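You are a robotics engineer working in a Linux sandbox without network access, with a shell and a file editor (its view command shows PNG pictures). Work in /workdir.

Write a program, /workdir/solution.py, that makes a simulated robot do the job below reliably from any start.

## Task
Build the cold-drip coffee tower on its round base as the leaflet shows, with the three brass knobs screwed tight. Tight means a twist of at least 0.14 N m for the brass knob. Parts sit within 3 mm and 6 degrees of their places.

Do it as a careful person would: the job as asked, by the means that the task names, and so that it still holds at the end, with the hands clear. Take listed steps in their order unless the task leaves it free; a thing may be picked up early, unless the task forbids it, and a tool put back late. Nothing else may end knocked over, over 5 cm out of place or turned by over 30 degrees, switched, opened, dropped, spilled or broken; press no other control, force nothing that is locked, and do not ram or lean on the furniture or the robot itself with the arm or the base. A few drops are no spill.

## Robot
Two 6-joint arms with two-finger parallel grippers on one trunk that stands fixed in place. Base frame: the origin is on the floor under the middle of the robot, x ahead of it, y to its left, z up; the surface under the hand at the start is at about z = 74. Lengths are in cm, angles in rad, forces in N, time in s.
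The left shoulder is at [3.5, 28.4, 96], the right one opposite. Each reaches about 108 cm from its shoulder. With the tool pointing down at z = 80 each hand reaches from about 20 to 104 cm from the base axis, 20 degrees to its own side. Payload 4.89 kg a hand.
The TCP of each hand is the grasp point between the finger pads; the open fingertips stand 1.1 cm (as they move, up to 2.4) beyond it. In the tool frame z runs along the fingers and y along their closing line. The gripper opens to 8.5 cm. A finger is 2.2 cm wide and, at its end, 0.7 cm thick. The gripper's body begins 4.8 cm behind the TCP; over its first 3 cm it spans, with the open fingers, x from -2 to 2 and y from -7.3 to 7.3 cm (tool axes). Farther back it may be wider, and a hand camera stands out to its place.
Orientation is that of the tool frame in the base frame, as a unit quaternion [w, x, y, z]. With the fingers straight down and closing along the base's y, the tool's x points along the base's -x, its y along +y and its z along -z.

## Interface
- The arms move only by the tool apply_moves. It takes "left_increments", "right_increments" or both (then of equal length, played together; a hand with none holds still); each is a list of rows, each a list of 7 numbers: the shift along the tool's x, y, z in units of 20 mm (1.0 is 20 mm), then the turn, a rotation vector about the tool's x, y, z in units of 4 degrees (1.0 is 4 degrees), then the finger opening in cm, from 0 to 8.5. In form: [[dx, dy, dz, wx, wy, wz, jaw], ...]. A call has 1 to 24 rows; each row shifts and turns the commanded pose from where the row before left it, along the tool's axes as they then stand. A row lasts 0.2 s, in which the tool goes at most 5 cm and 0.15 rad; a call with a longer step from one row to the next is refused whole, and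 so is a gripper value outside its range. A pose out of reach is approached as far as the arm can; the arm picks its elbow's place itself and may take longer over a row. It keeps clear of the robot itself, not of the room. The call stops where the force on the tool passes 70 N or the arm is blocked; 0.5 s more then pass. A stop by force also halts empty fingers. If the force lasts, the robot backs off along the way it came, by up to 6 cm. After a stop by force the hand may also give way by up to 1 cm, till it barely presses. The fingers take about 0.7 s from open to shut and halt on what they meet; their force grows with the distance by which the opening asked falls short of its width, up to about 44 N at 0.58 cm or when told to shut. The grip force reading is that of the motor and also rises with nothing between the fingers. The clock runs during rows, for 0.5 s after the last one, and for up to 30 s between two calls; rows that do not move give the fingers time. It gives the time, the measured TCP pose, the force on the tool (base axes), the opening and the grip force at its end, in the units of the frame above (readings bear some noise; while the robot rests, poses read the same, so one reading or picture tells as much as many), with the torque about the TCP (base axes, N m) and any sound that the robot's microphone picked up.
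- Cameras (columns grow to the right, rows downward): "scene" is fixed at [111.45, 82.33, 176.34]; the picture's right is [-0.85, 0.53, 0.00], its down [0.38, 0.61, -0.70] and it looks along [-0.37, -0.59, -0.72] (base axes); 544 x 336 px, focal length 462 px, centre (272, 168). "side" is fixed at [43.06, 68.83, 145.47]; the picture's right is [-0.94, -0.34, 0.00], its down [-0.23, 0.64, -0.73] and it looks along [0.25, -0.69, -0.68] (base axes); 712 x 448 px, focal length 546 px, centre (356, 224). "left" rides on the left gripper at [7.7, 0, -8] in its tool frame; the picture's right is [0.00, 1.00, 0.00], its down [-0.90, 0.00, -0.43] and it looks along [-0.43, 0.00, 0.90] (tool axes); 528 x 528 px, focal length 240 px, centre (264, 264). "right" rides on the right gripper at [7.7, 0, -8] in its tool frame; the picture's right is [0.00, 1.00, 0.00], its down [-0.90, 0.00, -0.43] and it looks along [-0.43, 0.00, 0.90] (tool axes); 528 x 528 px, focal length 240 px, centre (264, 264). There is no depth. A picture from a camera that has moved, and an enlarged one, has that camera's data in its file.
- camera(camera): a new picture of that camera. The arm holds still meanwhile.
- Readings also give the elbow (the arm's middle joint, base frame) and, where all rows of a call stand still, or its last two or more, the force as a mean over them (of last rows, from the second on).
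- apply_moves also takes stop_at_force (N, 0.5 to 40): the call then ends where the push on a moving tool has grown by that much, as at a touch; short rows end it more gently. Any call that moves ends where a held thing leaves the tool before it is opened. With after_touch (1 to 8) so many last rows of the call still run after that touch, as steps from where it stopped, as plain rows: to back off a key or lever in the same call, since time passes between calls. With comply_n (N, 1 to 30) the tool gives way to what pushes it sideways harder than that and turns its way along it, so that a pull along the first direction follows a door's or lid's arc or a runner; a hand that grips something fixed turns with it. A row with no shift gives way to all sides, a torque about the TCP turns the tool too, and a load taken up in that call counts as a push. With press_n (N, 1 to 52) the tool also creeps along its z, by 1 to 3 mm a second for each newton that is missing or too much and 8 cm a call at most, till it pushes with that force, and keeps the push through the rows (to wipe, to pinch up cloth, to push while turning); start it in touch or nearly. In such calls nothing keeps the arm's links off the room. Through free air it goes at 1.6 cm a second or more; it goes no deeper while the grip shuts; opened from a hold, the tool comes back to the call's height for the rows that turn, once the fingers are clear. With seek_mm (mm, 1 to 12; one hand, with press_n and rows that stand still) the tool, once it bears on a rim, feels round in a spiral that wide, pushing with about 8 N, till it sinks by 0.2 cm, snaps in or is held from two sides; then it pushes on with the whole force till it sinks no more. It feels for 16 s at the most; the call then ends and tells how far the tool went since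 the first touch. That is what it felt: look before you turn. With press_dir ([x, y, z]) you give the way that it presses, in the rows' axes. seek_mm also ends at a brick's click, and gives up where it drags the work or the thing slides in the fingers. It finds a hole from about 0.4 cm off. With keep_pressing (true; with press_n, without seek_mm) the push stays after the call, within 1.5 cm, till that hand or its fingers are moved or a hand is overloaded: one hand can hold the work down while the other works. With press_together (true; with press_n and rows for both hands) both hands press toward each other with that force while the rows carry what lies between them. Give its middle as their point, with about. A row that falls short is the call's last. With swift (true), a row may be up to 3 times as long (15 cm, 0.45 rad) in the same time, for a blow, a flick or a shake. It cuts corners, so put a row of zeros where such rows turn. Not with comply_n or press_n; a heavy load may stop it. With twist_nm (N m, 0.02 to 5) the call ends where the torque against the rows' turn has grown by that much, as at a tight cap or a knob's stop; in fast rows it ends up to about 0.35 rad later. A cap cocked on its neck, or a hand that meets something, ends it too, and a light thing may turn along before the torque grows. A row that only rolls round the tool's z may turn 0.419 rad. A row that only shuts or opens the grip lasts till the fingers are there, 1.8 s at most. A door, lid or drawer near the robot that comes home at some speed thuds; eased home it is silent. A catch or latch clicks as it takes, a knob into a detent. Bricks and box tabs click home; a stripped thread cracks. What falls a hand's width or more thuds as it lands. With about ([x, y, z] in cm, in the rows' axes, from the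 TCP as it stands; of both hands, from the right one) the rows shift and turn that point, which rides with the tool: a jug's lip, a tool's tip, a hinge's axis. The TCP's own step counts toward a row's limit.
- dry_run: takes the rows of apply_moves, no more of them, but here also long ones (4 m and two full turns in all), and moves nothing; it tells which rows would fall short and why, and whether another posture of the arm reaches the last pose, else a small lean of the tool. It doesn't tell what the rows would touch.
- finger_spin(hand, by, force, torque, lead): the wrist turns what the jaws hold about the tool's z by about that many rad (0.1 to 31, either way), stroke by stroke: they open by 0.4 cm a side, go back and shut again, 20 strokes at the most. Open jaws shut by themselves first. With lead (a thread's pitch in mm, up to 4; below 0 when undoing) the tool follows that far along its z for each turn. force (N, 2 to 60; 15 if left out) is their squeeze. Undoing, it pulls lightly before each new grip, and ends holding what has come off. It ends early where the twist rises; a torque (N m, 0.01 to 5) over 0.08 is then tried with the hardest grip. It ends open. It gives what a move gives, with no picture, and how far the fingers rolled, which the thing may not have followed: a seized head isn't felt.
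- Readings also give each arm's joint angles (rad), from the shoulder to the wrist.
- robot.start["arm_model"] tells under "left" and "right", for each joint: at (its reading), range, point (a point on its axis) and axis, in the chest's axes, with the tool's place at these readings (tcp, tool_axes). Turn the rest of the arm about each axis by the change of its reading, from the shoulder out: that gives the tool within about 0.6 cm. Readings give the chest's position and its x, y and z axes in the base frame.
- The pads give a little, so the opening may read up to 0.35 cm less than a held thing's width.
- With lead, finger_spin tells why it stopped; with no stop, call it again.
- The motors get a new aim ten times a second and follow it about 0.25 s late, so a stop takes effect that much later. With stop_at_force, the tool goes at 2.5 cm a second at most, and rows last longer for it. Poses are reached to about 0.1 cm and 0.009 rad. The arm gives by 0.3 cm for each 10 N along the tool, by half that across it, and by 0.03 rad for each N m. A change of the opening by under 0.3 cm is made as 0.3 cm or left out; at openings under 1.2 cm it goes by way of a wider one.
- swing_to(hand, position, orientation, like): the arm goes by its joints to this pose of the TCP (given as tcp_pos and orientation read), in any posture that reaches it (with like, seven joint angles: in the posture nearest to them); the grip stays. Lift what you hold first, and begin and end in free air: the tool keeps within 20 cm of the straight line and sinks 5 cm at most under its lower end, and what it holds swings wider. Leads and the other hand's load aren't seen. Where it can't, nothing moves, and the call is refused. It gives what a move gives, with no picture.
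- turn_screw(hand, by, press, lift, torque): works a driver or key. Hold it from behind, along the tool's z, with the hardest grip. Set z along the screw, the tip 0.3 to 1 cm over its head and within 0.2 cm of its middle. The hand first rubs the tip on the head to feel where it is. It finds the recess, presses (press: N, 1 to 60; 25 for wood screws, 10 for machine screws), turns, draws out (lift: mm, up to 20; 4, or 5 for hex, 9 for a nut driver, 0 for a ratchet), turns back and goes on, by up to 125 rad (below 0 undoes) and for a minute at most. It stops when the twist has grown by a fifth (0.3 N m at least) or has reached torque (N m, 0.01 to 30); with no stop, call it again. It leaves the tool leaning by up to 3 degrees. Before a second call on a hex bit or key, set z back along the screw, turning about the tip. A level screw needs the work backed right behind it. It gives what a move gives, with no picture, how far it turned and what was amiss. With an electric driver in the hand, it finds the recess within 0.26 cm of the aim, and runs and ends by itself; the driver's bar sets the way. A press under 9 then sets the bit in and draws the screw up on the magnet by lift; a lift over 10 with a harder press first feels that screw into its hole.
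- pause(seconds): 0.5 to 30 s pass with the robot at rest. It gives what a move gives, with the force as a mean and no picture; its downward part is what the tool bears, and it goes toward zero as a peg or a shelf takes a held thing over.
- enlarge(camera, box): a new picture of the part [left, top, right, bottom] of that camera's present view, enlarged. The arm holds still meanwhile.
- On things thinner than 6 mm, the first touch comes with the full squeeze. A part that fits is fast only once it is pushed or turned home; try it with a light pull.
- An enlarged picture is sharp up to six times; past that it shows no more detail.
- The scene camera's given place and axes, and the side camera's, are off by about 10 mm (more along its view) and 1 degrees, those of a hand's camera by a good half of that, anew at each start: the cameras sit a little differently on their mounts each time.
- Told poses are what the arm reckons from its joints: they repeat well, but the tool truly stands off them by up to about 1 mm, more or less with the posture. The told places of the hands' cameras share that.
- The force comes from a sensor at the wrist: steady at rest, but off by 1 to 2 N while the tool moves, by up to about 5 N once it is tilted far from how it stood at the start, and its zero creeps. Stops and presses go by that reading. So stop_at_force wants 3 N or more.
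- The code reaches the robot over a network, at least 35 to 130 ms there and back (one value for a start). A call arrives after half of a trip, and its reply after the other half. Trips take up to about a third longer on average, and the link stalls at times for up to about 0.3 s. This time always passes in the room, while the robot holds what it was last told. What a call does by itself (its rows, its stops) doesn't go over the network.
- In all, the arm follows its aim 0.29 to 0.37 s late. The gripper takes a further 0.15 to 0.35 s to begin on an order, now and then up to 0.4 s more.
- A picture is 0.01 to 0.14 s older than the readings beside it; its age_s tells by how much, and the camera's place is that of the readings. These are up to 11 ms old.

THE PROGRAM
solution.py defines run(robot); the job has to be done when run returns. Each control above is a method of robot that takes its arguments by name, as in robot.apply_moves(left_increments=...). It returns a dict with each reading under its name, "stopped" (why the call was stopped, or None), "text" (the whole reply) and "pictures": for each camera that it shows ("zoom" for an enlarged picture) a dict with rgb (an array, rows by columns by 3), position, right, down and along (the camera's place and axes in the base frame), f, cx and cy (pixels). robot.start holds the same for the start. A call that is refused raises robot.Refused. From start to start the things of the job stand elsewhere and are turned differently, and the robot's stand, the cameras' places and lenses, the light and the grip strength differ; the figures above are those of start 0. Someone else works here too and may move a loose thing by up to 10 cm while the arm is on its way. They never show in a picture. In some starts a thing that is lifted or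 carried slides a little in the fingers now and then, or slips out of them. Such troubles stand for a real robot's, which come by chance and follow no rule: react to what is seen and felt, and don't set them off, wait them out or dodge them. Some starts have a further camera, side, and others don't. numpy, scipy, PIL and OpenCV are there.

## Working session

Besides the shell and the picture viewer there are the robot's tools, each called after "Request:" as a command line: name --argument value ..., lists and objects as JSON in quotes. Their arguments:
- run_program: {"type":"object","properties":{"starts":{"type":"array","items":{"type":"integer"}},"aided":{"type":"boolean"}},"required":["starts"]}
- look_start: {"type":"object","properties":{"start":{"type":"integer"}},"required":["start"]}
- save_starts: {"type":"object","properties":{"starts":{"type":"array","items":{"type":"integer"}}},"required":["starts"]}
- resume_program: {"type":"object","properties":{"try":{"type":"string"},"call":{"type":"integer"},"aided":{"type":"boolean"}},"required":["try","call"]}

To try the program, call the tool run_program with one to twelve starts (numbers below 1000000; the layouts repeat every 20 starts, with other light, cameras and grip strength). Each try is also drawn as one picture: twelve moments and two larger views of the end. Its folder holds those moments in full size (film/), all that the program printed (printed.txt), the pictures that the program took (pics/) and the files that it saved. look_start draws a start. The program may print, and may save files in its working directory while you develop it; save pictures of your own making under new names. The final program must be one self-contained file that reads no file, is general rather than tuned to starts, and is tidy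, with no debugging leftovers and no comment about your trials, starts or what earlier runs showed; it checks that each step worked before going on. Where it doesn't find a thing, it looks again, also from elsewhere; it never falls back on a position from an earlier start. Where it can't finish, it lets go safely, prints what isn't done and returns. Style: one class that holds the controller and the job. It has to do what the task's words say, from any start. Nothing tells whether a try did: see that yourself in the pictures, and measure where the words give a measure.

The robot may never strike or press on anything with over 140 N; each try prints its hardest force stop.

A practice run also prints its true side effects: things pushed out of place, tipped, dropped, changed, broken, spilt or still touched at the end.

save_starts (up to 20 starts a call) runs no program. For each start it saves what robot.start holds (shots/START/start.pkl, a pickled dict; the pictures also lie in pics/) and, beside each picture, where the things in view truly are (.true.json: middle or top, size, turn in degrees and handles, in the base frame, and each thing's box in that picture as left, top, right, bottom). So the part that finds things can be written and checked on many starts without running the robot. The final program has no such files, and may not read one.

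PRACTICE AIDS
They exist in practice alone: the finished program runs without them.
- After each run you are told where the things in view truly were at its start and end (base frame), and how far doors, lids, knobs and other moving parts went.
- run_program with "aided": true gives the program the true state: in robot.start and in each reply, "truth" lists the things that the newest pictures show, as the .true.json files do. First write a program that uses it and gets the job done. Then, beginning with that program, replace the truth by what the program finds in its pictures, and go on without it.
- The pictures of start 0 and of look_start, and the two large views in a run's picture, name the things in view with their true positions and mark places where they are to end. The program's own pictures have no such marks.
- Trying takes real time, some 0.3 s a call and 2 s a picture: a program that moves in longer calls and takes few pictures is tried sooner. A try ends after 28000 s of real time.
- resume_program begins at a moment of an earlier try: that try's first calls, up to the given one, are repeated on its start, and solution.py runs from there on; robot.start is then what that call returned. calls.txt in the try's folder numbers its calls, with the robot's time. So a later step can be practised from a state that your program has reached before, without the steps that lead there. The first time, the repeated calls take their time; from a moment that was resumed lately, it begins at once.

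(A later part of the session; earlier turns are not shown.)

```bash
cd /workdir && cat src/50_builder.py
```

```text
# ---------------------------------------------------------------- the job

SURE = 0.3                                      # the trust from which a sighting counts
LIKELY, CERTAIN = 0.38, 0.55                    # the trusts from which a search counts a sighting, and ends
MARGIN = 2.5                                    # kept from everything on the way
SURVEYS = ((57, 0), (64, -8), (48, 6))          # x and y of the rows of views over the table
STANDING = (0.4, 0.4, 0.01, 1e-4, 1e-4, 0.05)   # priors for fit
LEANING = (0.4, 0.4, 0.1, 0.02, 0.02, 0.05)
IN_TOWER = (0.3, 0.3, 0.1, 1e-4, 1e-4, 0.02)
LOOSE = (0.3, 0.3, 0.3, 0.04, 0.04, 0.04)
FIXED = (1e-4,) * 6
AROUND = [upright(radius * radial(angle + 9 * radius), twist * np.cos(angle))   # how a part that catches is tried
          for radius, twist, count in ((0, 0, 2), (0.07, 0, 6), (0, 0.014, 2), (0.14, 0, 8), (0.22, 0, 10))
          for angle in socket_angles(count)]
WATCH_YAW = {"left": -1.3, "right": 1.3}
THREAD_PITCH = 0.1
ATTEMPTS = 10                                   # at each step
TIGHT = 0.2                                     # N m, for the knobs


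def pose_in(picture):
    axes = np.array([picture["right"], picture["down"], picture["along"]]).T
    return pose_of(picture["position"], Rotation.from_matrix(axes).as_matrix())


def viewpoint(hand, target, yaw, elevation, distance):
    """The tool pose from which a hand's camera faces a target; lower, if the arm cannot reach that."""
    for elevation in np.arange(elevation, 0, -0.05):
        axes = tool_axes(yaw, np.pi / 2 - CAMERA_PITCH - elevation)
        eye = target - distance * (np.cos(elevation) * radial(yaw) - np.sin(elevation) * Z)
        pose = pose_of(eye - axes @ CAMERA_PLACE, axes)
        if spare_reach(hand, pose)[0] > 1.5:
            break
    return pose


def standing(part):
    """A support with its prior and that prior's frame, for a joint fit. Posts stay where they were seen before
    a shelf hid them."""
    return part, FIXED if part.form.squares else LOOSE if part.name == "valve stem" else IN_TOWER, part.pose


def is_cocked(part):
    return lean_of(part.pose) > (0.035 if part.form.sockets else 0.07)


def has_fallen(part):
    return lean_of(part.pose) > 0.3 and not part.form.sockets


class TowerBuilder:
    """Finds the parts with the hand cameras and sets them one by one: one hand works, the other watches.

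    A step that goes wrong raises RuntimeError; the builder then takes stock and goes on from what it finds.
    """

    def __init__(self, robot):
        self.robot, self.reading = robot, robot.start
        self.aim = {hand: self.tool(hand) for hand in HANDS}
        self.jaw = dict.fromkeys(HANDS, WIDE_OPEN)
        self.held = dict.fromkeys(HANDS)
        self.mount = dict.fromkeys(HANDS, np.eye(4))
        self.table_tint, self.clutter = {}, None
        self.middle = np.mean([self.aim[hand][1, 3] for hand in HANDS])
        self.tower = {}                         # the parts that are in place, by step number
        self.loose, self.rack, self.failed_grips = [], [], []
        self.wary = False                       # whether the arms go slowly and stop at a touch

    def built(self, *others):
        return [*self.tower.values(), *others]

    def things(self):
        return self.built(*self.loose, *self.rack)

    def steps_left(self):
        return [step for step in STEPS[1:] if step.number not in self.tower]

    def over_tower(self, place):
        return norm((place - self.tower[0].pose[:3, 3])[:2]) < SHAPES["base"].radius

    # ------------------------------------------------------------ moving

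    def tool(self, hand):
        w, *vector = self.reading[hand + "_orientation"]
        return pose_of(self.reading[hand + "_tcp_pos"], Rotation.from_quat([*vector, w]).as_matrix())

    def gap(self, hand):
        return min(self.reading[hand + "_finger_gap"], WIDE_OPEN)

    def balls(self, hand):
        return arm_balls(hand, self.tool(hand), self.gap(hand))

    def play(self, hand, poses, **options):
        """Takes a hand through poses, the first of which is its present aim; tells whether nothing stopped it."""
        rows = rows_through([*poses, poses[-1]], self.jaw[hand])
        for first in range(0, len(rows), 24):
            self.reading = self.robot.apply_moves(**{hand + "_increments": rows[first:first + 24]}, **options)
            cut_short = self.reading["stopped"] or "out of reach" in self.reading["text"]
            if cut_short:
                break
        self.aim[hand] = self.tool(hand) if cut_short or "press_n" in options else poses[-1]
        part = self.held[hand]
        if part and (self.gap(hand) < HOLDS[part.name].width - 0.6 or "left the tool" in self.reading["text"]):
            self.held[hand] = None
            raise RuntimeError(f"the {part.name} slipped out of the fingers")
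        return not self.reading["stopped"]

    def move(self, hand, *goals):
        """Moves a hand through free air on straight legs."""
        poses = [self.aim[hand]]
        for goal in goals:
            poses += between(hand, poses[-1], goal, 4.5, eased=True)[1:]
        if not self.play(hand, poses, **({"stop_at_force": 15.0} if self.wary else {})):
            self.wary = True
            raise RuntimeError(f"the {hand} arm was stopped on its way")
        if norm((self.tool(hand) - poses[-1])[:3, 3]) > 3:
            raise RuntimeError(f"the {hand} arm fell short of its goal")
        miss = inverse(self.tool(hand)) @ self.aim[hand]
        if norm(miss[:3, 3]) > 0.15 or norm(turn_vector(miss)) > 0.012:
            self.aim[hand] = self.tool(hand)

    def rise(self, hand, height):
        """Lifts a hand with what it holds, or off what it has let go, no further than its arm reaches."""
        while height > 0.5 and spare_reach(hand, shifted(self.aim[hand], height * Z))[0] < 0.2:
            height -= 0.5
        self.move(hand, shifted(self.aim[hand], height * Z) if self.held[hand] else drawn_back(self.aim[hand], height))

    def feel(self, hand, goal, step, force):
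        """Takes a hand to a pose, or till it touches something; tells whether it went all the way."""
        return self.play(hand, between(hand, self.aim[hand], goal, step), stop_at_force=force)

    def feel_down(self, hand, depth, step, force):
        return self.feel(hand, shifted(self.aim[hand], -depth * Z), step, force)

    def press(self, hand, force, poses=None):
        """Presses down with a hand, where it is or on its way through poses."""
        down = (-Z @ self.aim[hand][:3, :3]).tolist()
        self.play(hand, poses or [self.aim[hand]] * 5, press_n=force, press_dir=down)

    def steer(self, hand, goal):
        """Brings the held part to a pose, and makes up for what the arm then misses it by."""
        in_tool = self.held[hand].in_tool
        self.feel(hand, goal @ inverse(in_tool), 0.4, 8.0)
        for _ in range(3):
            miss = (goal - self.tool(hand) @ in_tool)[:3, 3]
            if norm(miss[:2]) > 0.035 and norm(miss) < 0.4 and not self.reading["stopped"]:
                self.play(hand, [self.aim[hand], shifted(self.aim[hand], 0.8 * miss)])

    def set_jaw(self, hand, gap):
        self.jaw[hand] = float(min(gap, WIDE_OPEN))
        self.play(hand, [self.aim[hand]])

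    def travel(self, hand, goal, jaw=None):
        """Takes a hand to a pose, and its fingers to an opening: on the way, unless they start in a tight spot."""
        jaw = self.jaw[hand] if jaw is None else jaw
        if self.room(hand, self.aim[hand], jaw)[0] > 0.8:
            self.jaw[hand] = jaw
        way = next((way for way in self.ways_to(hand, goal) if not self.meets_itself(hand, way.poses)), None)
        if not way:
            raise RuntimeError(f"there is no clear way for the {hand} hand")
        self.move(hand, *way.stops)
        if self.jaw[hand] != jaw:
            self.set_jaw(hand, jaw)

    def room(self, hand, poses, gap):
        """How far an arm and what it holds would be from everything else, for each of poses."""
        part = self.held[hand]
        load = carry(part.in_tool, part.form.edges[::9, :3]) if part else ()
        return clearance(*arm_balls(hand, poses, gap, load), self.things(), self.balls(OTHER[hand]))

    def way_through(self, hand, stops):
        """A way with whether it can be gone at all, and by how much it keeps clearer of everything than it should."""
        poses = np.array([p for leg in zip([self.aim[hand], *stops], stops) for p in between(hand, *leg, 2.0)])
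        gaps, reach = self.room(hand, poses, max(self.gap(hand), self.jaw[hand])), spare_reach(hand, poses)
        wanted = np.min([gaps[i] - 0.1 + 0.25 * norm(poses[:, :3, 3] - poses[i, :3, 3]) for i in (0, -1)], 0)
        slack = min((gaps - np.minimum(wanted, MARGIN)).min(), 3 * (reach.min() - min(1.0, reach[0], reach[-1])))
        passable = gaps.min() > min(0.2, wanted.min() - 0.2) and slack > -3
        return Record(stops=stops, poses=poses, slack=slack, passable=passable)

    def ways_to(self, hand, goal):
        """Ways to a pose: those that keep well clear of everything, the lowest first, and then the tighter ones."""
        tight = []
        for vias in detours(hand, (self.aim[hand], goal)):
            way = self.way_through(hand, [*vias, goal])
            if way.slack >= 0:
                yield way
            elif way.passable:
                tight.append(way)
        yield from sorted(tight, key=lambda way: -way.slack)

    def meets_itself(self, hand, poses):
        """Whether the robot would be in its own arm's way, were that to go through poses."""
        rows = rows_through([self.aim[hand], *poses[::-(len(poses) // 24 + 1)][::-1]], self.jaw[hand])
        return "would meet" in self.robot.dry_run(**{hand + "_increments": rows})["text"]

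    def bring_near(self, hand):
        """Carries the held part low to the side of the tower, so that it goes up far from the table's edge."""
        for stops in low_ways(hand, self.aim[hand], self.tower[0].pose[:3, 3]):
            shaft = [shifted(stops[-1], height * Z) for height in range(0, 30, 2)]
            roomy = self.room(hand, shaft, self.gap(hand)).min() > MARGIN and spare_reach(hand, stops[-1])[0] > 2
            way = roomy and self.way_through(hand, stops)
            if way and way.slack >= 0 and not self.meets_itself(hand, way.poses):
                self.move(hand, *stops)
                return

    def rest(self, hands=HANDS):
        """Takes empty hands well away from the tower, each to its own side."""
        for hand in hands:
            if not self.held[hand]:
                self.travel(hand, pose_of((55, self.middle + 36 * SIDE[hand], TABLE + 42), DOWN))

    def watch_pose(self, hand, height):
        target = np.array([*self.tower[0].pose[:2, 3], height])
        above = max(14.0, TABLE + 29 - height)
        return viewpoint(hand, target, WATCH_YAW[hand], np.arctan2(above, 33), np.hypot(above, 33))

    def watch(self, hand, height):
        """Puts a hand out of the way, at its own side, where its camera faces the tower at a height."""
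        pose = self.watch_pose(hand, height)
        if norm(pose[:3, 3] - self.aim[hand][:3, 3]) > 3:
            self.travel(hand, pose, WIDE_OPEN)

    # ------------------------------------------------------------ looking

    def look(self, hand, points=None, box=(0, 0, PICTURE_SIZE, PICTURE_SIZE)):
        """A view from a hand's camera, enlarged to take in points or a box of its picture."""
        if points is not None:
            eye = Record(pose=self.tool(hand) @ CAMERA @ self.mount[hand], f=FOCAL_LENGTH, middle=PICTURE_SIZE / 2)
            pixels = np.clip(project(eye, points), 0, PICTURE_SIZE)
            size = int(np.clip(np.ptp(pixels, axis=0).max(), PICTURE_SIZE / 6, PICTURE_SIZE))
            corner = np.clip((pixels.min(0) + pixels.max(0) - size) // 2, 0, PICTURE_SIZE - size)
            box = (*corner, *(corner + size))
        picture = self.robot.enlarge(camera=hand, box=[int(edge) for edge in box])["pictures"]["zoom"]
        return Record(hand=hand, image=colour_planes(picture["rgb"]), told=pose_in(picture),
                      pose=pose_in(picture) @ self.mount[hand], f=picture["f"],
                      middle=np.array([picture["cx"], picture["cy"]]), tool=self.tool(hand), gap=self.gap(hand),
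                      other_arm=self.balls(OTHER[hand]), table=self.table_tint.get(hand))

    def look_at(self, hand, parts, border):
        points = np.vstack([carry(part.pose, part.form.edges[:, :3]) for part in parts])
        return self.look(hand, np.vstack([points + nudge for nudge in ball_round(0, border)]))

    def survey(self, x, y):
        """Views of the whole table from high above, in a row across it."""
        def station(hand, offset):
            place = np.array([x, self.middle + y + offset, TABLE + 51])
            poses = [pose_of(place - back * X, tool_axes(0, 0.14)) for back in range(20)]
            return next((pose for pose in poses if spare_reach(hand, pose)[0] > 1.5), poses[-1])

        views = []
        self.travel("left", station("left", 38), WIDE_OPEN)
        for hand, offsets in (("right", (-12, -30, -48)), ("left", (38, 22, 6))):
            for offset in offsets:
                self.travel(hand, station(hand, offset), WIDE_OPEN)
                views.append(self.look(hand, box=(110, 0, 418, 308)))
            tint = self.table_tint.setdefault(hand, table_tint(views[-3:], level_grid((72, self.middle), (18, 50))))
            for view in views[-3:]:
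                view.table = tint
        return views

    def whole_table(self):
        return level_grid((70, self.middle - 5), (38, 72))

    def find_base(self):
        """Finds the base and calibrates both hand cameras on it; returns the views of the table."""
        for x, y in SURVEYS:
            views, grid = self.survey(x, y), self.whole_table()
            rough = {hand: sightings_of([view for view in views if view.hand == hand], "base", grid, TABLE, 3)
                     for hand in HANDS}
            if all(found and found[0][0] > SURE for found in rough.values()):
                bases = [self.calibrate(hand, rough[hand][0][1], views) for hand in HANDS]
                if all(base.trust > 0.6 for base in bases) and norm(bases[0].pose[:3, 3] - bases[1].pose[:3, 3]) < 0.6:
                    self.tower = {0: bases[1]}
                    self.clutter = clutter_map(views, self.whole_table())
                    return views
        raise RuntimeError("the base was not found")

    def calibrate(self, hand, rough, survey):
        top = np.array([*rough[:2, 3], TABLE + SHAPES["base"].height])
        views = showing([view for view in survey if view.hand == hand], SHAPES["base"], rough)
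        for yaw, elevation, distance in ((-1.3, 1.12, 32), (0, 0.8, 36), (0, 1.33, 32), (1.3, 1.12, 32)):
            self.travel(hand, viewpoint(hand, top, heading(hand, top) + yaw * SIDE[hand], elevation, distance))
            views.append(self.look(hand, top + 10.5 * radial(socket_angles(12))))
< truncated lines 286-604 >
...elf.drag(part)

    def make_room(self):
        """Moves aside each part that lies on the tower, or that the tower would put out of reach, before its turn."""
        for part in sorted(self.loose, key=lambda part: -part.pose[2, 3]):
            near = norm((part.pose - self.tower[0].pose)[:2, 3]) < part.form.radius + 22
            if part.name != self.steps_left()[0].name and (
                    self.over_tower(middle_of(part))
                    or near and not in_rack(part.name) and not self.plan_step(part, last_step_for(part.name), 0.7)):
                self.relocate(part)

    # ------------------------------------------------------------ handling

    def on_stud(self, part):
        """Whether a part is a knob that has taken a thread, so that it must not be pulled."""
        tips = [carry(post.pose, (post.form.height - 0.6) * Z) for post in named(self.built(), "short post")]
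        return part.name == "knob" and any(norm(part.pose[:3, 3] - tip) < 0.7 for tip in tips)

    def pick(self, plan):
        """Takes hold of a loose part."""
        hand, part = plan.hand, plan.part
        hover = hover_height(part, part.pose @ plan.grip)
        self.travel(hand, drawn_back(part.pose @ plan.grip, hover), plan.opening)
        there = self.refit(hand, part)
        if there:
            self.move(hand, drawn_back(part.pose @ plan.grip, hover))
        self.loose = without(self.loose, part)
        if not there:
            raise RuntimeError(f"the {part.name} is not where it was")
        if self.feel(hand, part.pose @ plan.grip, 0.5, 6.0) and self.refit(hand, part):
            self.feel(hand, part.pose @ plan.grip, 0.3, 6.0)
        if norm((part.pose @ plan.grip - self.tool(hand))[:3, 3]) < 0.25 and part.trust > SURE:
            part.in_tool, part.origin = inverse(plan.grip), part.pose
            self.set_jaw(hand, 0.0)
            if abs(self.gap(hand) - HOLDS[part.name].width) < 0.4:
                self.held[hand] = part
                return
        self.failed_grips.append(part.pose @ plan.grip)
        raise RuntimeError(f"the fingers did not get hold of the {part.name}")

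    def lift(self, hand):
        """Lifts the held part clear of the table, the rack or the tower."""
        part = self.held[hand]
        part.pose, step = self.tool(hand) @ part.in_tool, last_step_for(part.name)
        if self.over_tower(middle_of(part)) and not has_fallen(part):
            seat = seat_on(built_up(self.tower, step), step)
            self.rise(hand, np.clip(carry_height(step) + (seat - part.pose)[2, 3], 0.5, carry_height(step)))
        else:
            self.rise(hand, 4.0)

    def let_go(self, hand, part):
        self.held[hand] = None
        self.set_jaw(hand, HOLDS[part.name].width + 1.0)
        self.rise(hand, hover_height(part, self.aim[hand]))

    def set_down(self, hand, goal):
        """Puts the held part on the table or in the rack, and sees how it ends up."""
        part = self.held[hand]
        racked = in_rack(part.name) and lean_of(goal) < 0.1
        self.travel(hand, shifted(goal @ inverse(part.in_tool), 3.5 * Z))
        for offset in AROUND[1:]:
            self.steer(hand, shifted(goal @ offset, 3.0 * Z))
            self.feel_down(hand, 3.8, 0.2, 4.0)
            if not racked or (self.tool(hand) @ part.in_tool - goal)[2, 3] < 0.6:
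                break
        part.pose, self.wary = goal, False
        self.loose.append(part)
        self.let_go(hand, part)
        if not (racked and self.refit(hand, part)):
            self.rise(hand, 10.0)
            self.find_again(part)

    def drag(self, part):
        """Draws a lying part into the open under the shut fingertips; tells whether it found a way."""
        plan = has_fallen(part) and self.plan_drag(part)
        if not plan:
            return False
        hand = plan.hand
        self.watch(OTHER[hand], TABLE)
        self.travel(hand, shifted(plan.tool, 2.0 * Z), 0.0)
        self.feel_down(hand, 3.0, 0.2, 4.0)
        self.press(hand, 5.0, between(hand, self.aim[hand], shifted(self.aim[hand], plan.shift), 0.5))
        self.rise(hand, 12.0)
        part.pose = shifted(part.pose, plan.shift)
        self.find_again(part)
        return True

    def over(self, hand, step, height):
        """The pose upright over its seat, or over the top of its guide, that is nearest to the held part's."""
        part, goal = self.held[hand], shifted(seat_on(self.tower, step), height * Z)
        for guide in named(self.built(), step.guide) if height > step.catches[0] else ():
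            goal[:2, 3] = carry(guide.pose, guide.form.height * Z)[:2]
        off = yaw_of(inverse(goal) @ self.tool(hand) @ part.in_tool)
        return goal @ upright(0 * Z, off - wrap(off, 2 * np.pi / symmetry(part.form)) if symmetry(part.form) else off)

    def over_seat(self, hand, step):
        return (self.tool(hand) @ self.held[hand].in_tool - seat_on(self.tower, step))[2, 3]

    def align(self, hand, step, height, widely):
        """Brings the held part upright over its seat, by sight."""
        for _ in range(4):
            self.measure(hand, step, widely)
            goal = self.over(hand, step, height)
            error, widely = inverse(self.held[hand].pose) @ goal, False
            if norm(error[:3, 3]) < 0.4 and norm(turn_vector(error)) < 0.02:
                return
            self.feel(hand, goal @ inverse(self.held[hand].in_tool), 0.4, 8.0)

    def enter(self, hand, step, level):
        """Eases the held part past a level at which it can catch; if it does, tries round about."""
        part = self.held[hand]
        for count, offset in enumerate(AROUND):
            self.align(hand, step, level + 0.7, widely=count > 0 or level == step.catches[0])
            self.steer(hand, self.over(hand, step, level + 0.3) @ offset)
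            passed = self.feel_down(hand, 1.3 if level > 2 else 0.9, 0.06, 5.0)
            if part.form.sockets or step.name == "knob" and self.over_seat(hand, step) > step.home:
                self.measure(hand, step, widely=True)
            if (passed or self.over_seat(hand, step) < step.home) and not is_cocked(part):
                return
            self.rise(hand, max(level + 0.6 - self.over_seat(hand, step), 0.4))
        raise RuntimeError(f"the {step.name} would not enter its seat")

    def insert(self, hand, step, goal):
        """Brings the held part over its seat, lowers it in, and pushes it home if it sticks."""
        above = shifted(goal @ inverse(self.held[hand].in_tool), carry_height(step) * Z)
        self.lift(hand)
        if above[2, 3] > self.aim[hand][2, 3] + 8:
            self.bring_near(hand)
        self.travel(hand, above)
        for level in step.catches:
            if self.over_seat(hand, step) > level + 0.9 and level != step.catches[0]:
                self.feel_down(hand, self.over_seat(hand, step) - level - 0.7, 0.3, 5.0)
            self.enter(hand, step, level)
        if self.over_seat(hand, step) > step.home - 0.1:
            self.feel_down(hand, self.over_seat(hand, step) + 0.4, 0.15, 5.0)
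        for force, height in ((12.0, step.home - 0.1), (25.0, step.home)):
            if self.over_seat(hand, step) > height:
                self.press(hand, force)
        if self.over_seat(hand, step) > step.home:
            self.measure(hand, step, widely=True)
        if self.over_seat(hand, step) > step.home:
            raise RuntimeError(f"the {step.name} would not go home")

    def screw(self, hand, step, grip):
        """Runs the held knob down its stud in long strokes of the wrist, then tightens it."""
        seat, height = seat_on(self.tower, step)[:3, 3], self.over_seat(hand, step)
        self.held[hand], first, spin = None, steering(hand, self.aim[hand])[5], steering(hand, grip)[5]
        yaws = heading(hand, seat) + np.linspace(2.6, -2.6, 14 if grip[2, 2] < -0.9999 else 38)
        yaws = [yaw for yaw in yaws if spare_reach(hand, upright(seat + height * Z, yaw - spin) @ grip)[0] > 0.6]
        stroke, sweep = [upright(seat, yaw - spin) @ grip for yaw in yaws], yaws[0] - yaws[-1]
        start = inverse(pose_of(seat)) @ self.aim[hand]
        angles = np.arange(0, min(2.5, sweep / 2, first - yaws[-1]), 0.14)
        poses = [upright(seat - 0.08 * Z, -angle) @ start for angle in angles]
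        self.jaw[hand] = HOLDS["knob"].width - 0.2
        self.play(hand, [self.aim[hand]] * 2 + poses, twist_nm=0.1)
        for _ in range(int(70 / sweep)):
            level = [shifted(pose, height * Z) for pose in stroke]
            self.jaw[hand] = HOLDS["knob"].width + 1.0
            here = np.argmin([norm(turn_vector(inverse(pose) @ self.aim[hand])) for pose in level])
            self.play(hand, [self.aim[hand], *between(hand, self.aim[hand], level[here], 1.0), *level[1:here][::-1]])
            self.move(hand, level[0])
            height = max(height - THREAD_PITCH * sweep / (2 * np.pi), -0.05)
            self.jaw[hand] = HOLDS["knob"].width - 0.2
            poses = [shifted(pose, height * Z) for pose in stroke]
            if not self.play(hand, [self.aim[hand]] * 2 + poses, twist_nm=0.1):
                break
            if self.gap(hand) < HOLDS["knob"].width - 0.12:
                raise RuntimeError("the knob came off its stud")
        self.set_jaw(hand, HOLDS["knob"].width + 1.0)
        self.move(hand, shifted(stroke[len(stroke) // 2], height * Z))
        for _ in range(3):
            self.reading = self.robot.finger_spin(hand=hand, by=12.0, force=15.0, torque=TIGHT, lead=10 * THREAD_PITCH)
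            self.aim[hand] = self.tool(hand)
            if "torque" in (self.reading["stopped"] or ""):
                return
        raise RuntimeError("the knob would not get tight")

    def see_posts(self, plan, step):
        """Looks at the posts that are to carry a shelf, from where the hand will hold it."""
        posts = named(self.built(), step.support)
        self.travel(plan.hand, shifted(plan.goal @ plan.grip, carry_height(step) * Z), WIDE_OPEN)
        view = self.look_at(plan.hand, posts, 0.8)
        for post in posts:
            pose, trust = fit([view], post.form, post.pose, STANDING, (0.3, 0.2, 0.15, 0.1),
                              screens=without(self.built(), post))
            post.pose = pose if trust > SURE else post.pose

    def build_in(self, plan, step):
        """Takes a step's part to its place in the tower, and checks that it sits there."""
        hand, part = plan.hand, plan.part
        self.watch(OTHER[hand], plan.goal[2, 3])
        if part.form.sockets:
            self.see_posts(plan, step)
        self.pick(plan)
        try:
            if not self.on_stud(part):
                self.insert(hand, step, plan.goal)
        except RuntimeError:
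            if not self.held[hand]:
                raise
            self.wary = True
            self.lift(hand)
            self.find_tower()
            self.watch(OTHER[hand], plan.goal[2, 3])
            self.insert(hand, step, shifted(plan.goal, (seat_on(self.tower, step) - plan.goal)[:3, 3]))
        part.pose = self.over(hand, step, 0.0)
        if step.name == "knob":
            self.screw(hand, step, plan.grip)
        self.let_go(hand, part)
        self.check(hand, part, step)
        if step.number not in self.tower:
            raise RuntimeError(f"the {part.name} does not sit in its place")
        self.wary = False

    def advance(self, step):
        """Builds a step's part in; if no hand can, moves it, or what is next to it, to a better place."""
        parts = named(self.loose, step.name)
        if not parts:
            raise RuntimeError(f"the {step.name} was not found")
        if SHAPES[step.name].sockets:
            self.confirm()
        astray = [part for part in parts if has_fallen(part) or self.over_tower(middle_of(part))]
        for group in (astray, without(parts, *astray)):
            plans = [plan for part in group if (plan := self.plan_step(part, step))]
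            if plans:
                return self.build_in(max(plans, key=lambda plan: plan.grade), step)
            if any(self.relocate(part) for part in group):
                return None
        others = sorted(without(self.loose, *parts), key=lambda other: gap_between(other, parts[0]))
        in_the_way = [other for other in others[:2] if gap_between(other, parts[0]) < other.form.height + 4]
        if not any(self.relocate(other) for other in in_the_way):
            self.loose = without(self.loose, *parts)
            raise RuntimeError(f"neither hand can take the {step.name} to its place")

    # ------------------------------------------------------------ the whole

    def free_hands(self):
        """Puts what a hand holds back where it came from, and lifts the hands clear."""
        for hand, part in self.held.items():
            if part:
                self.wary = True
                self.lift(hand)
                self.set_down(hand, part.origin)
            elif self.jaw[hand] < WIDE_OPEN:
                if self.jaw[hand] < self.gap(hand) - 0.1 or self.gap(hand) < 1:
                    self.set_jaw(hand, max(self.gap(hand) + 1.0, 3.0))
                self.rise(hand, 5.0)

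    def take_stock(self):
        """Frees the hands, looks the tower over, and finds what has gone astray."""
        self.free_hands()
        self.find_tower()
        self.inspect()
        self.find_parts(None, self.search)
        name = self.steps_left()[0].name
        if not named(self.loose, name):
            raise LookupError(f"the {name} is nowhere to be seen")
        self.make_room()

    def build(self):
        views, attempts, troubled = self.find_base(), [0] * len(STEPS), False
        while self.steps_left():
            step = self.steps_left()[0]
            attempts[step.number] += 1
            if attempts[step.number] > ATTEMPTS:
                raise RuntimeError(f"the {step.name} could not be built in")
            try:
                if troubled:
                    self.take_stock()
                elif not self.loose:
                    self.find_parts(views, self.read_layout)
                    self.make_room()
                troubled = False
                self.advance(self.steps_left()[0])
                if not self.steps_left():
                    self.confirm()
            except (RuntimeError, self.robot.Refused) as trouble:
                troubled = True
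                print(f"Looking again: {trouble}.")

    def run(self):
        for stage in (self.build, self.free_hands, self.rest):
            try:
                stage()
            except (RuntimeError, LookupError, ValueError, self.robot.Refused) as trouble:
                print(f"Stopped: {trouble}.")
        names = [step.name for step in self.steps_left()]
        print(f"Not built in: {', '.join(names)}." if names else "The tower is built and its knobs are tight.")


def run(robot):
    TowerBuilder(robot).run()
```

```bash
cd /workdir && sed -n 284,606p src/50_builder.py
```

```text
            self.travel(hand, viewpoint(hand, top, heading(hand, top) + yaw * SIDE[hand], elevation, distance))
            views.append(self.look(hand, top + 10.5 * radial(socket_angles(12))))
        self.middle = top[1]
        self.rest([hand])
        self.mount[hand], pose, quality = fit_mount(views, rough)
        for view in survey:
            view.pose = view.told @ self.mount[view.hand]
        return part_at("base", upright([*pose[:2, 3], TABLE], yaw_of(pose)), quality)

    def missing(self):
        """The parts of the steps to come whose places are not known."""
        names = [step.name for step in self.steps_left()]
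        for part in self.loose:
            names.remove(part.name)
        return names

    def is_free(self, part):
        rim = carry(part.pose, (part.form.radius - 0.6) * radial(socket_angles(12)) + part.form.height / 2 * Z)
        return all(norm(rim[:, :2] - thing.pose[:2, 3]).min() > thing.form.radius / (1.42 if thing.form.squares else 1)
                   for thing in self.things())

    def identify(self, views, grid):
        """Notes the missing parts that views show standing in a grid; returns the doubtful ones, the best first."""
        doubtful, found = [], [part_at(name, pose, trust) for name in set(self.missing()) if not in_rack(name)
                               for trust, pose in sightings_of(views, name, grid, TABLE, 3 if "shelf" in name else 6)]
        for part in sorted(found, key=lambda part: -part.trust):
            if part.name in self.missing() and self.is_free(part):
                (self.loose if part.trust > SURE else doubtful).append(part)
        return doubtful

    def read_layout(self, views):
        """Notes the rack and the parts as they were laid out, with a closer look at the doubtful ones."""
        grid = self.whole_table()
        if not self.rack:
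            blocks, parts = rack_parts(views, grid)
            if parts[0].trust > LIKELY:
                self.rack, self.loose = blocks, self.loose + parts
        for part in self.identify(views, grid):
            if part.trust > SURE / 3 and part.name in self.missing() and self.is_free(part):
                place = part.pose[:3, 3]
                self.identify(self.views_of(place, 6 + part.form.height / 2), level_grid(place[:2], (9, 9)))
        for part in self.loose:
            self.clutter[norm((grid - middle_of(part))[..., :2]) < spread_of(part) + 1] = bool(part.form.sockets)

    def views_of(self, place, radius):
        """Views of a place from three sides, with as little as can be in their way."""
        hand, target, views = "left" if place[1] > self.middle else "right", place + 2 * Z, []
        self.watch(OTHER[hand], TABLE + 20)
        facing = heading(hand, target) + 0.8 * np.clip((place[1] - self.middle) / 55, -1, 1) ** 3
        probes = target + 0.4 * radius * radial(socket_angles(8))

        def merit(pose):
            lines = sight_lines(probes, carry(pose, CAMERA_PLACE))
            depths = [depth_in(thing.form, carry(inverse(thing.pose), lines)) for thing in self.things()]
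            return min(self.room(hand, pose, WIDE_OPEN)[0], MARGIN) - np.mean(np.max(depths, (0, 2)) > 0)

        for side in (-1.1, 0.0, 1.1):
            poses = [viewpoint(hand, target, facing + side + aside, elevation, distance)
                     for distance, elevation, aside in product((38, 46, 54), (1.0, 1.25, 0.6), (0.0, -0.35, 0.35))]
            for pose in sorted(poses, key=merit, reverse=True):
                if spare_reach(hand, pose)[0] > 1 and not self.meets_itself(hand, [pose]):
                    self.travel(hand, pose, WIDE_OPEN)
                    views.append(self.look(hand, ball_round(target, radius)))
                    break
        return views

    def look_near(self, name, place, offsets=(0 * Z,)):
        """The best sighting of a part, in any pose, near a place or near offsets from it."""
        views = self.views_of(place, 6 + max(SHAPES[name].height / 2, SHAPES[name].radius, *map(norm, offsets)))
        found = [stray_near(views, name, place + offset, self.things()) for offset in offsets if views]
        return surest([part_at(name, pose_of(place), 0.0), *found])

    def find_again(self, part):
        """Sees how a loose part lies that has just been moved."""
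        self.loose = without(self.loose, part)
        part = self.look_near(part.name, np.append(middle_of(part)[:2], body_of(part)[:, 2].min()))
        if part.trust < LIKELY:
            raise RuntimeError(f"the {part.name} did not stay where it was put")
        self.loose.append(part)

    def sightings(self, name, views):
        """Sightings of a part, one look after another: where views of the table suggest, then on the shelves."""
        for place in leads(views, SHAPES[name], self.whole_table(), self.clutter, self.things(), 3):
            yield self.look_near(name, place)
        for shelf in [thing for thing in (*self.built()[::-1], *self.loose) if thing.form.sockets]:
            yield self.look_near(name, carry(shelf.pose, shelf.form.height * Z), square_corners(4.0, 0 * Z))

    def search(self, views):
        """Notes the missing parts wherever and however they lie, starting from views of the table."""
        for name in self.missing():
            best = part_at(name, None, 0.0)
            for part in self.sightings(name, views):
                best = surest((best, part))
                if best.trust > CERTAIN - 0.13 * best.form.glass:
                    break
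            if best.trust > LIKELY:
                self.loose.append(best)

    def uncover(self):
        """Moves a propped-up shelf aside, if a low part is missing that may be under it; tells whether it did."""
        shelves = [part for part in self.loose if part.form.sockets and part.pose[2, 3] > TABLE + 0.4]
        low = any(SHAPES[name].height < 2.5 and not SHAPES[name].sockets for name in self.missing())
        return low and any(self.relocate(shelf) for shelf in shelves)

    def find_parts(self, views, find):
        """Looks till all parts of the steps to come are found: from several places, and under the shelves."""
        for attempt, station in enumerate((*SURVEYS, SURVEYS[0])):
            if self.missing() and (attempt < len(SURVEYS) or self.uncover()):
                find(views or self.survey(*station))
                views = None
                if attempt == 1:
                    self.uncover()

    def refit(self, hand, part):
        """Takes a close look at a loose part; tells whether it is still there."""
        views, others = [self.look_at(hand, [part], 1.5)], without(self.things(), part)
        if part.form.sockets:
            pose, part.trust = fit_shelf(views, part.form, part.pose, others)
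        else:
            level = abs(body_of(part)[:, 2].min() - TABLE) < 0.1 or part.form.squares and not has_fallen(part)
            pose, part.trust = fit(views, part.form, part.pose, STANDING if level else LEANING, screens=others)
        if part.trust > SURE:
            part.pose = pose
        return part.trust > SURE

    def find_tower(self):
        """Makes sure of where the base stands; if it has moved, finds it again with all that is on it."""
        base, views = self.tower[0], []
        for hand in (hand for hand in HANDS if not self.held[hand]):
            self.watch(hand, TABLE + 12)
            views.append(self.look(hand, ball_round(base.pose[:3, 3], 18)))
            pose, trust = fit(views[-1:], base.form, base.pose, STANDING, screens=without(self.things(), base))
            if trust > 0.55 and norm((pose - base.pose)[:3, 3]) < 0.5:
                return
        for trust, pose in sightings_of(views, "base", level_grid(base.pose[:2, 3], (12, 12)), TABLE, 2)[:1]:
            moves = [upright([*pose[:2, 3], TABLE], yaw) @ inverse(base.pose) for yaw in socket_angles(180)]
            move = max(moves, key=lambda move: sum(edge_equations(view, part.form, move @ part.pose, 0.2)[3].sum()
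                                                   for part in self.built() if symmetry(part.form) for view in views))
            for part in self.built() if trust > SURE else ():
                part.pose = move @ part.pose

    def sight(self, hand, part, step):
        """Views of a part and its supports from both hands, made to agree on the supports."""
        supports = named(self.built(), step.support, step.guide)
        views = [self.look_at(h, [part, *supports], 1.2) for h in (hand, OTHER[hand])]
        fit_jointly(*views, [standing(support) for support in supports], self.built(part))
        if np.mean([support.trust for support in supports]) < SURE:
            raise RuntimeError(f"the {step.support} is not where it stood")
        return views, supports

    def measure(self, hand, step, widely):
        """Finds how the held part sits in the fingers, and where its supports stand."""
        part, tool, tower = self.held[hand], self.tool(hand), self.built()
        part.pose = tool @ part.in_tool
        views, supports = self.sight(hand, part, step)
        pads = tool @ pose_of((tip_length(self.gap(hand)) - HOLDS[part.name].depth) * Z)
        prior = (0.3, 0.06, 0.3, 0.02, 0.03, 0.03) if part.form.sockets else (0.3, 0.06, 0.3, 0.005, 0.03, 0.005)
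        if widely:
            clear = [view for view in views if len(seen_edges(view, part.form, part.pose, tower)[0]) > 15]
            poses = [fit(clear, part.form, pose, prior, (0.25, 0.15, 0.1), pads, tower)[0]
                     for pose in (part.pose, *slid_poses(clear, part, pads, tower, 3))]
            part.pose = best_matched(clear, part.form, poses, tower)
            if part.form.sockets:
                part.pose = fit_shelf(views, part.form, part.pose, tower)[0]
        fit_jointly(*views, [(part, prior, pads), *map(standing, supports)], [*tower, part], (0.2, 0.15, 0.1, 0.1))
        part.in_tool = inverse(tool) @ part.pose
        if part.trust < SURE:
            raise RuntimeError(f"the {part.name} has slid too far in the fingers")

    def check(self, hand, part, step):
        """Looks at a part that stands in the tower, and notes it as built in, as loose, or as missing."""
        views, supports = self.sight(hand, part, step)
        if part.form.sockets:
            part.pose = fit_shelf(views, part.form, part.pose, self.built())[0]
        fit_jointly(*views, [(part, LOOSE, pose_of(middle_of(part))), *map(standing, supports)], self.built(part))
        part.trust, seat = own_share(views, part, self.built(), self.built()), seat_on(self.tower, step)
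        error = inverse(seat) @ part.pose
        if part.trust > SURE and norm(error[:2, 3]) < step.play and abs(error[2, 3]) < 0.28 and not is_cocked(part):
            if part.name != "valve stem":
                yaw = yaw_of(seat) + wrap(yaw_of(error), 2 * np.pi / max(symmetry(part.form), 1))
                part.pose = upright(part.pose[:3, 3], yaw)
            self.tower[step.number] = part
        elif part.trust > SURE:
            self.loose.append(part)

    def inspect(self):
        """Checks each part that stands free on the highest floor of the tower."""
        floor = max(number for number, part in self.tower.items() if part.form.sockets)
        for step in STEPS[floor + 1:]:
            held_down = step.name == "knob" or step.name == "coaster" and named(self.built(), "carafe")
            if step.number in self.tower and not held_down:
                for hand in HANDS:
                    self.watch(hand, self.tower[floor].pose[2, 3] + 10)
                part = self.tower.pop(step.number)
                if named(self.built(), step.support):
                    self.check("right", part, step)
                else:
                    self.loose.append(part)

    def confirm(self):
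        """Makes sure that the parts on the highest floor of the tower are still in their places."""
        count = len(self.tower)
        self.inspect()
        if len(self.tower) < count:
            raise RuntimeError(f"the {self.steps_left()[0].name} has left its place")

    # ------------------------------------------------------------ planning

    def plan(self, part, goals, rise, things, grip_sets, margin=0.25):
        """Chooses a hand, a grip and one of goals, reached from rise above it, for a part; None if none will do."""
        goals, width, best = np.array(goals), HOLDS[part.name].width, Record(grade=-np.inf)
        for grips, hand in product(grip_sets, HANDS):
            if best.grade > 15.7 - grips.costs.min():
                break
            watcher = arm_balls(OTHER[hand], self.watch_pose(OTHER[hand], goals[0, 2, 3]), WIDE_OPEN)
            around, tools = (without(things, part), watcher), part.pose @ grips.grips
            picks = grades(hand, tools, hover_height(part, tools), (width, grips.opening), *around, margin)
            picks -= 2 * grips.costs
            for failed in self.failed_grips:
                picks -= 8 * (norm(norm(tools - failed)[:, :3]) < 1.5)
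            good = 0
            for index in np.argsort(-picks)[:min(np.isfinite(picks).sum(), 40)]:
                ends = goals @ grips.grips[index]
                hover = hover_height(part_at(part.name, goals[0]), ends[0])
                places = grades(hand, ends, rise if hover < 7 else hover, (width, width + 1.0), *around, 0.15)
                places += 2.5 * np.abs(ends[:, :3, int(part.name != "knob")] @ radial(WATCH_YAW[OTHER[hand]]))
                grade = (picks[index] + places.max()) / 2
                if grade > best.grade:
                    best = Record(grade=grade, hand=hand, part=part, grip=grips.grips[index],
                                  opening=grips.opening, goal=goals[places.argmax()])
                good += np.isfinite(grade)
                if good == (6 if symmetry(part.form) else 1):
                    break
        return best if np.isfinite(best.grade) else None

    def plan_step(self, part, step, margin=0.25):
        """The plan for a part as that of a step, with things as they will stand by then."""
        tower, tops = built_up(self.tower, step), top_grips(part.name)
        things = [*tower.values(), *named(self.loose, *(later.name for later in STEPS[step.number:])), *self.rack]
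        goals = ways_round(part.form, seat_on(tower, step))
        if has_fallen(part):
            choices = [slant_grips(part.name)] * (in_rack(part.name) + (part.name == "long post"))
        else:
            choices = (tops[:1], tops[1:2]) if part.name == "knob" else (tops,)
        for grip_sets in choices:
            plan = self.plan(part, goals, carry_height(step), things, grip_sets, margin)
            if plan:
                return plan
            if has_fallen(part) and part.name in EITHER_WAY_UP:
                part.pose = end_for_end(part)
        return None

    def free_spots(self, part):
        """Places on the bare table, well away from everything, where a part could be put; the best first."""
        grid, radius = self.whole_table(), max(part.form.radius, has_fallen(part) * part.form.height / 2)
        score = 1 - 30 * ring_mean(self.clutter, 0, radius + 1.5) - 2 * ring_mean(self.clutter, 0, 14)
        score -= 0.006 * norm((grid - middle_of(part))[..., :2]) + (np.abs(grid[..., 1] - self.middle) > 50)
        for thing in self.things():
            apart = norm((grid - middle_of(thing))[..., :2]) - spread_of(thing) - radius
            score -= (apart < 2.5) + 0.02 * np.maximum(8 - apart, 0)
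        return [place + TABLE * Z for place in peaks(score, grid, 16, 6.0)]

    def goals_for(self, part):
        """Sets of poses in which to put a part on the table: upright and at hand for its step, if a grip allows
        that; or leaning so that it drops upright; or lying so that the next grip can right it; or as it is."""
        name, form, spots = part.name, part.form, self.free_spots(part)

        def uprights(places):
            return [upright(place + 0.3 * Z, yaw) for place, yaw in product(places, socket_angles(18))]

        def can_be_righted(pose):
            if in_rack(name):
                return self.plan_step(part_at(name, pose), named(self.steps_left(), name)[0], 0.7)
            return self.plan(part_at(name, pose), uprights(spots), 3.0, self.things(), slant_grips(name), 0.7)

        def lying(lean, suits=lambda pose: True):
            poses = (resting(form, turn(Z * yaw) @ turn(Y * lean), spot)
                     for spot, yaw in product(spots[:6], socket_angles(12)))
            return [way for pose in poses if suits(pose) for way in ways_round(form, pose)]

        if not in_rack(name):
            handy = (spot for spot in spots if self.plan_step(part_at(name, upright(spot)), last_step_for(name), 1.0))
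            while few := list(islice(handy, 3)):
                yield uprights(few)
            if lean_of(part.pose) > 2.2:
                yield lying(1.3)
        if has_fallen(part):
            yield lying(np.pi / 2, can_be_righted)
            yield lying(np.pi if lean_of(part.pose) > 2.2 else np.pi / 2)

    def plan_drag(self, part):
        """Chooses a hand, the pose that puts its fingertips on a lying part, and a clear way to draw that."""
        others, best = without(self.things(), part), Record(grade=-np.inf)
        top, bodies = middle_of(part) + HOLDS[part.name].width / 2 * Z, np.vstack([body_of(thing) for thing in others])
        tools = np.array([pose_of(top, tool_axes(yaw, tilt)) @ pose_of((-1.1 * np.sign(tilt), 0, -tip_length(0)))
                          for yaw, tilt in product(socket_angles(18), np.arange(-3, 4) / 4)])
        for shift in 10 * radial(bearing(part.pose[:3, 2]) + socket_angles(12 if part.form.squares else 2)):
            *way, end = (part_at(part.name, shifted(part.pose, share * shift)) for share in np.linspace(0.2, 1, 5))
            if any(overlaps(moved, others) for moved in (*way, end)):
                continue
            room = min(cdist(body_of(end)[:, :2], bodies[:, :2]).min(), 6.0)
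            room -= 20 * self.clutter[norm((self.whole_table() - middle_of(end))[..., :2]) < spread_of(end)].mean()
            for hand in HANDS:
                watcher = arm_balls(OTHER[hand], self.watch_pose(OTHER[hand], TABLE), WIDE_OPEN)
                marks = room + np.min([grades(hand, pose_of(share * shift) @ tools, 3.0, (0, 0), others, watcher, 0.25)
                                       for share in np.linspace(0, 1, 4)], 0)
                if marks.max() > best.grade:
                    best = Record(grade=marks.max(), hand=hand, tool=tools[marks.argmax()], shift=shift)
        return best if np.isfinite(best.grade) else None

    def relocate(self, part):
        """Moves a loose part to a free place, and rights it as far as it can; tells whether it found a way."""
        for goals in () if self.on_stud(part) else self.goals_for(part):
            plan = goals and self.plan(part, goals, 3.0, self.things(), top_grips(part.name) + slant_grips(part.name))
            if plan:
                self.watch(OTHER[plan.hand], TABLE)
                self.pick(plan)
                self.lift(plan.hand)
                self.set_down(plan.hand, plan.goal)
                return True
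        return self.drag(part)

    def make_room(self):
```

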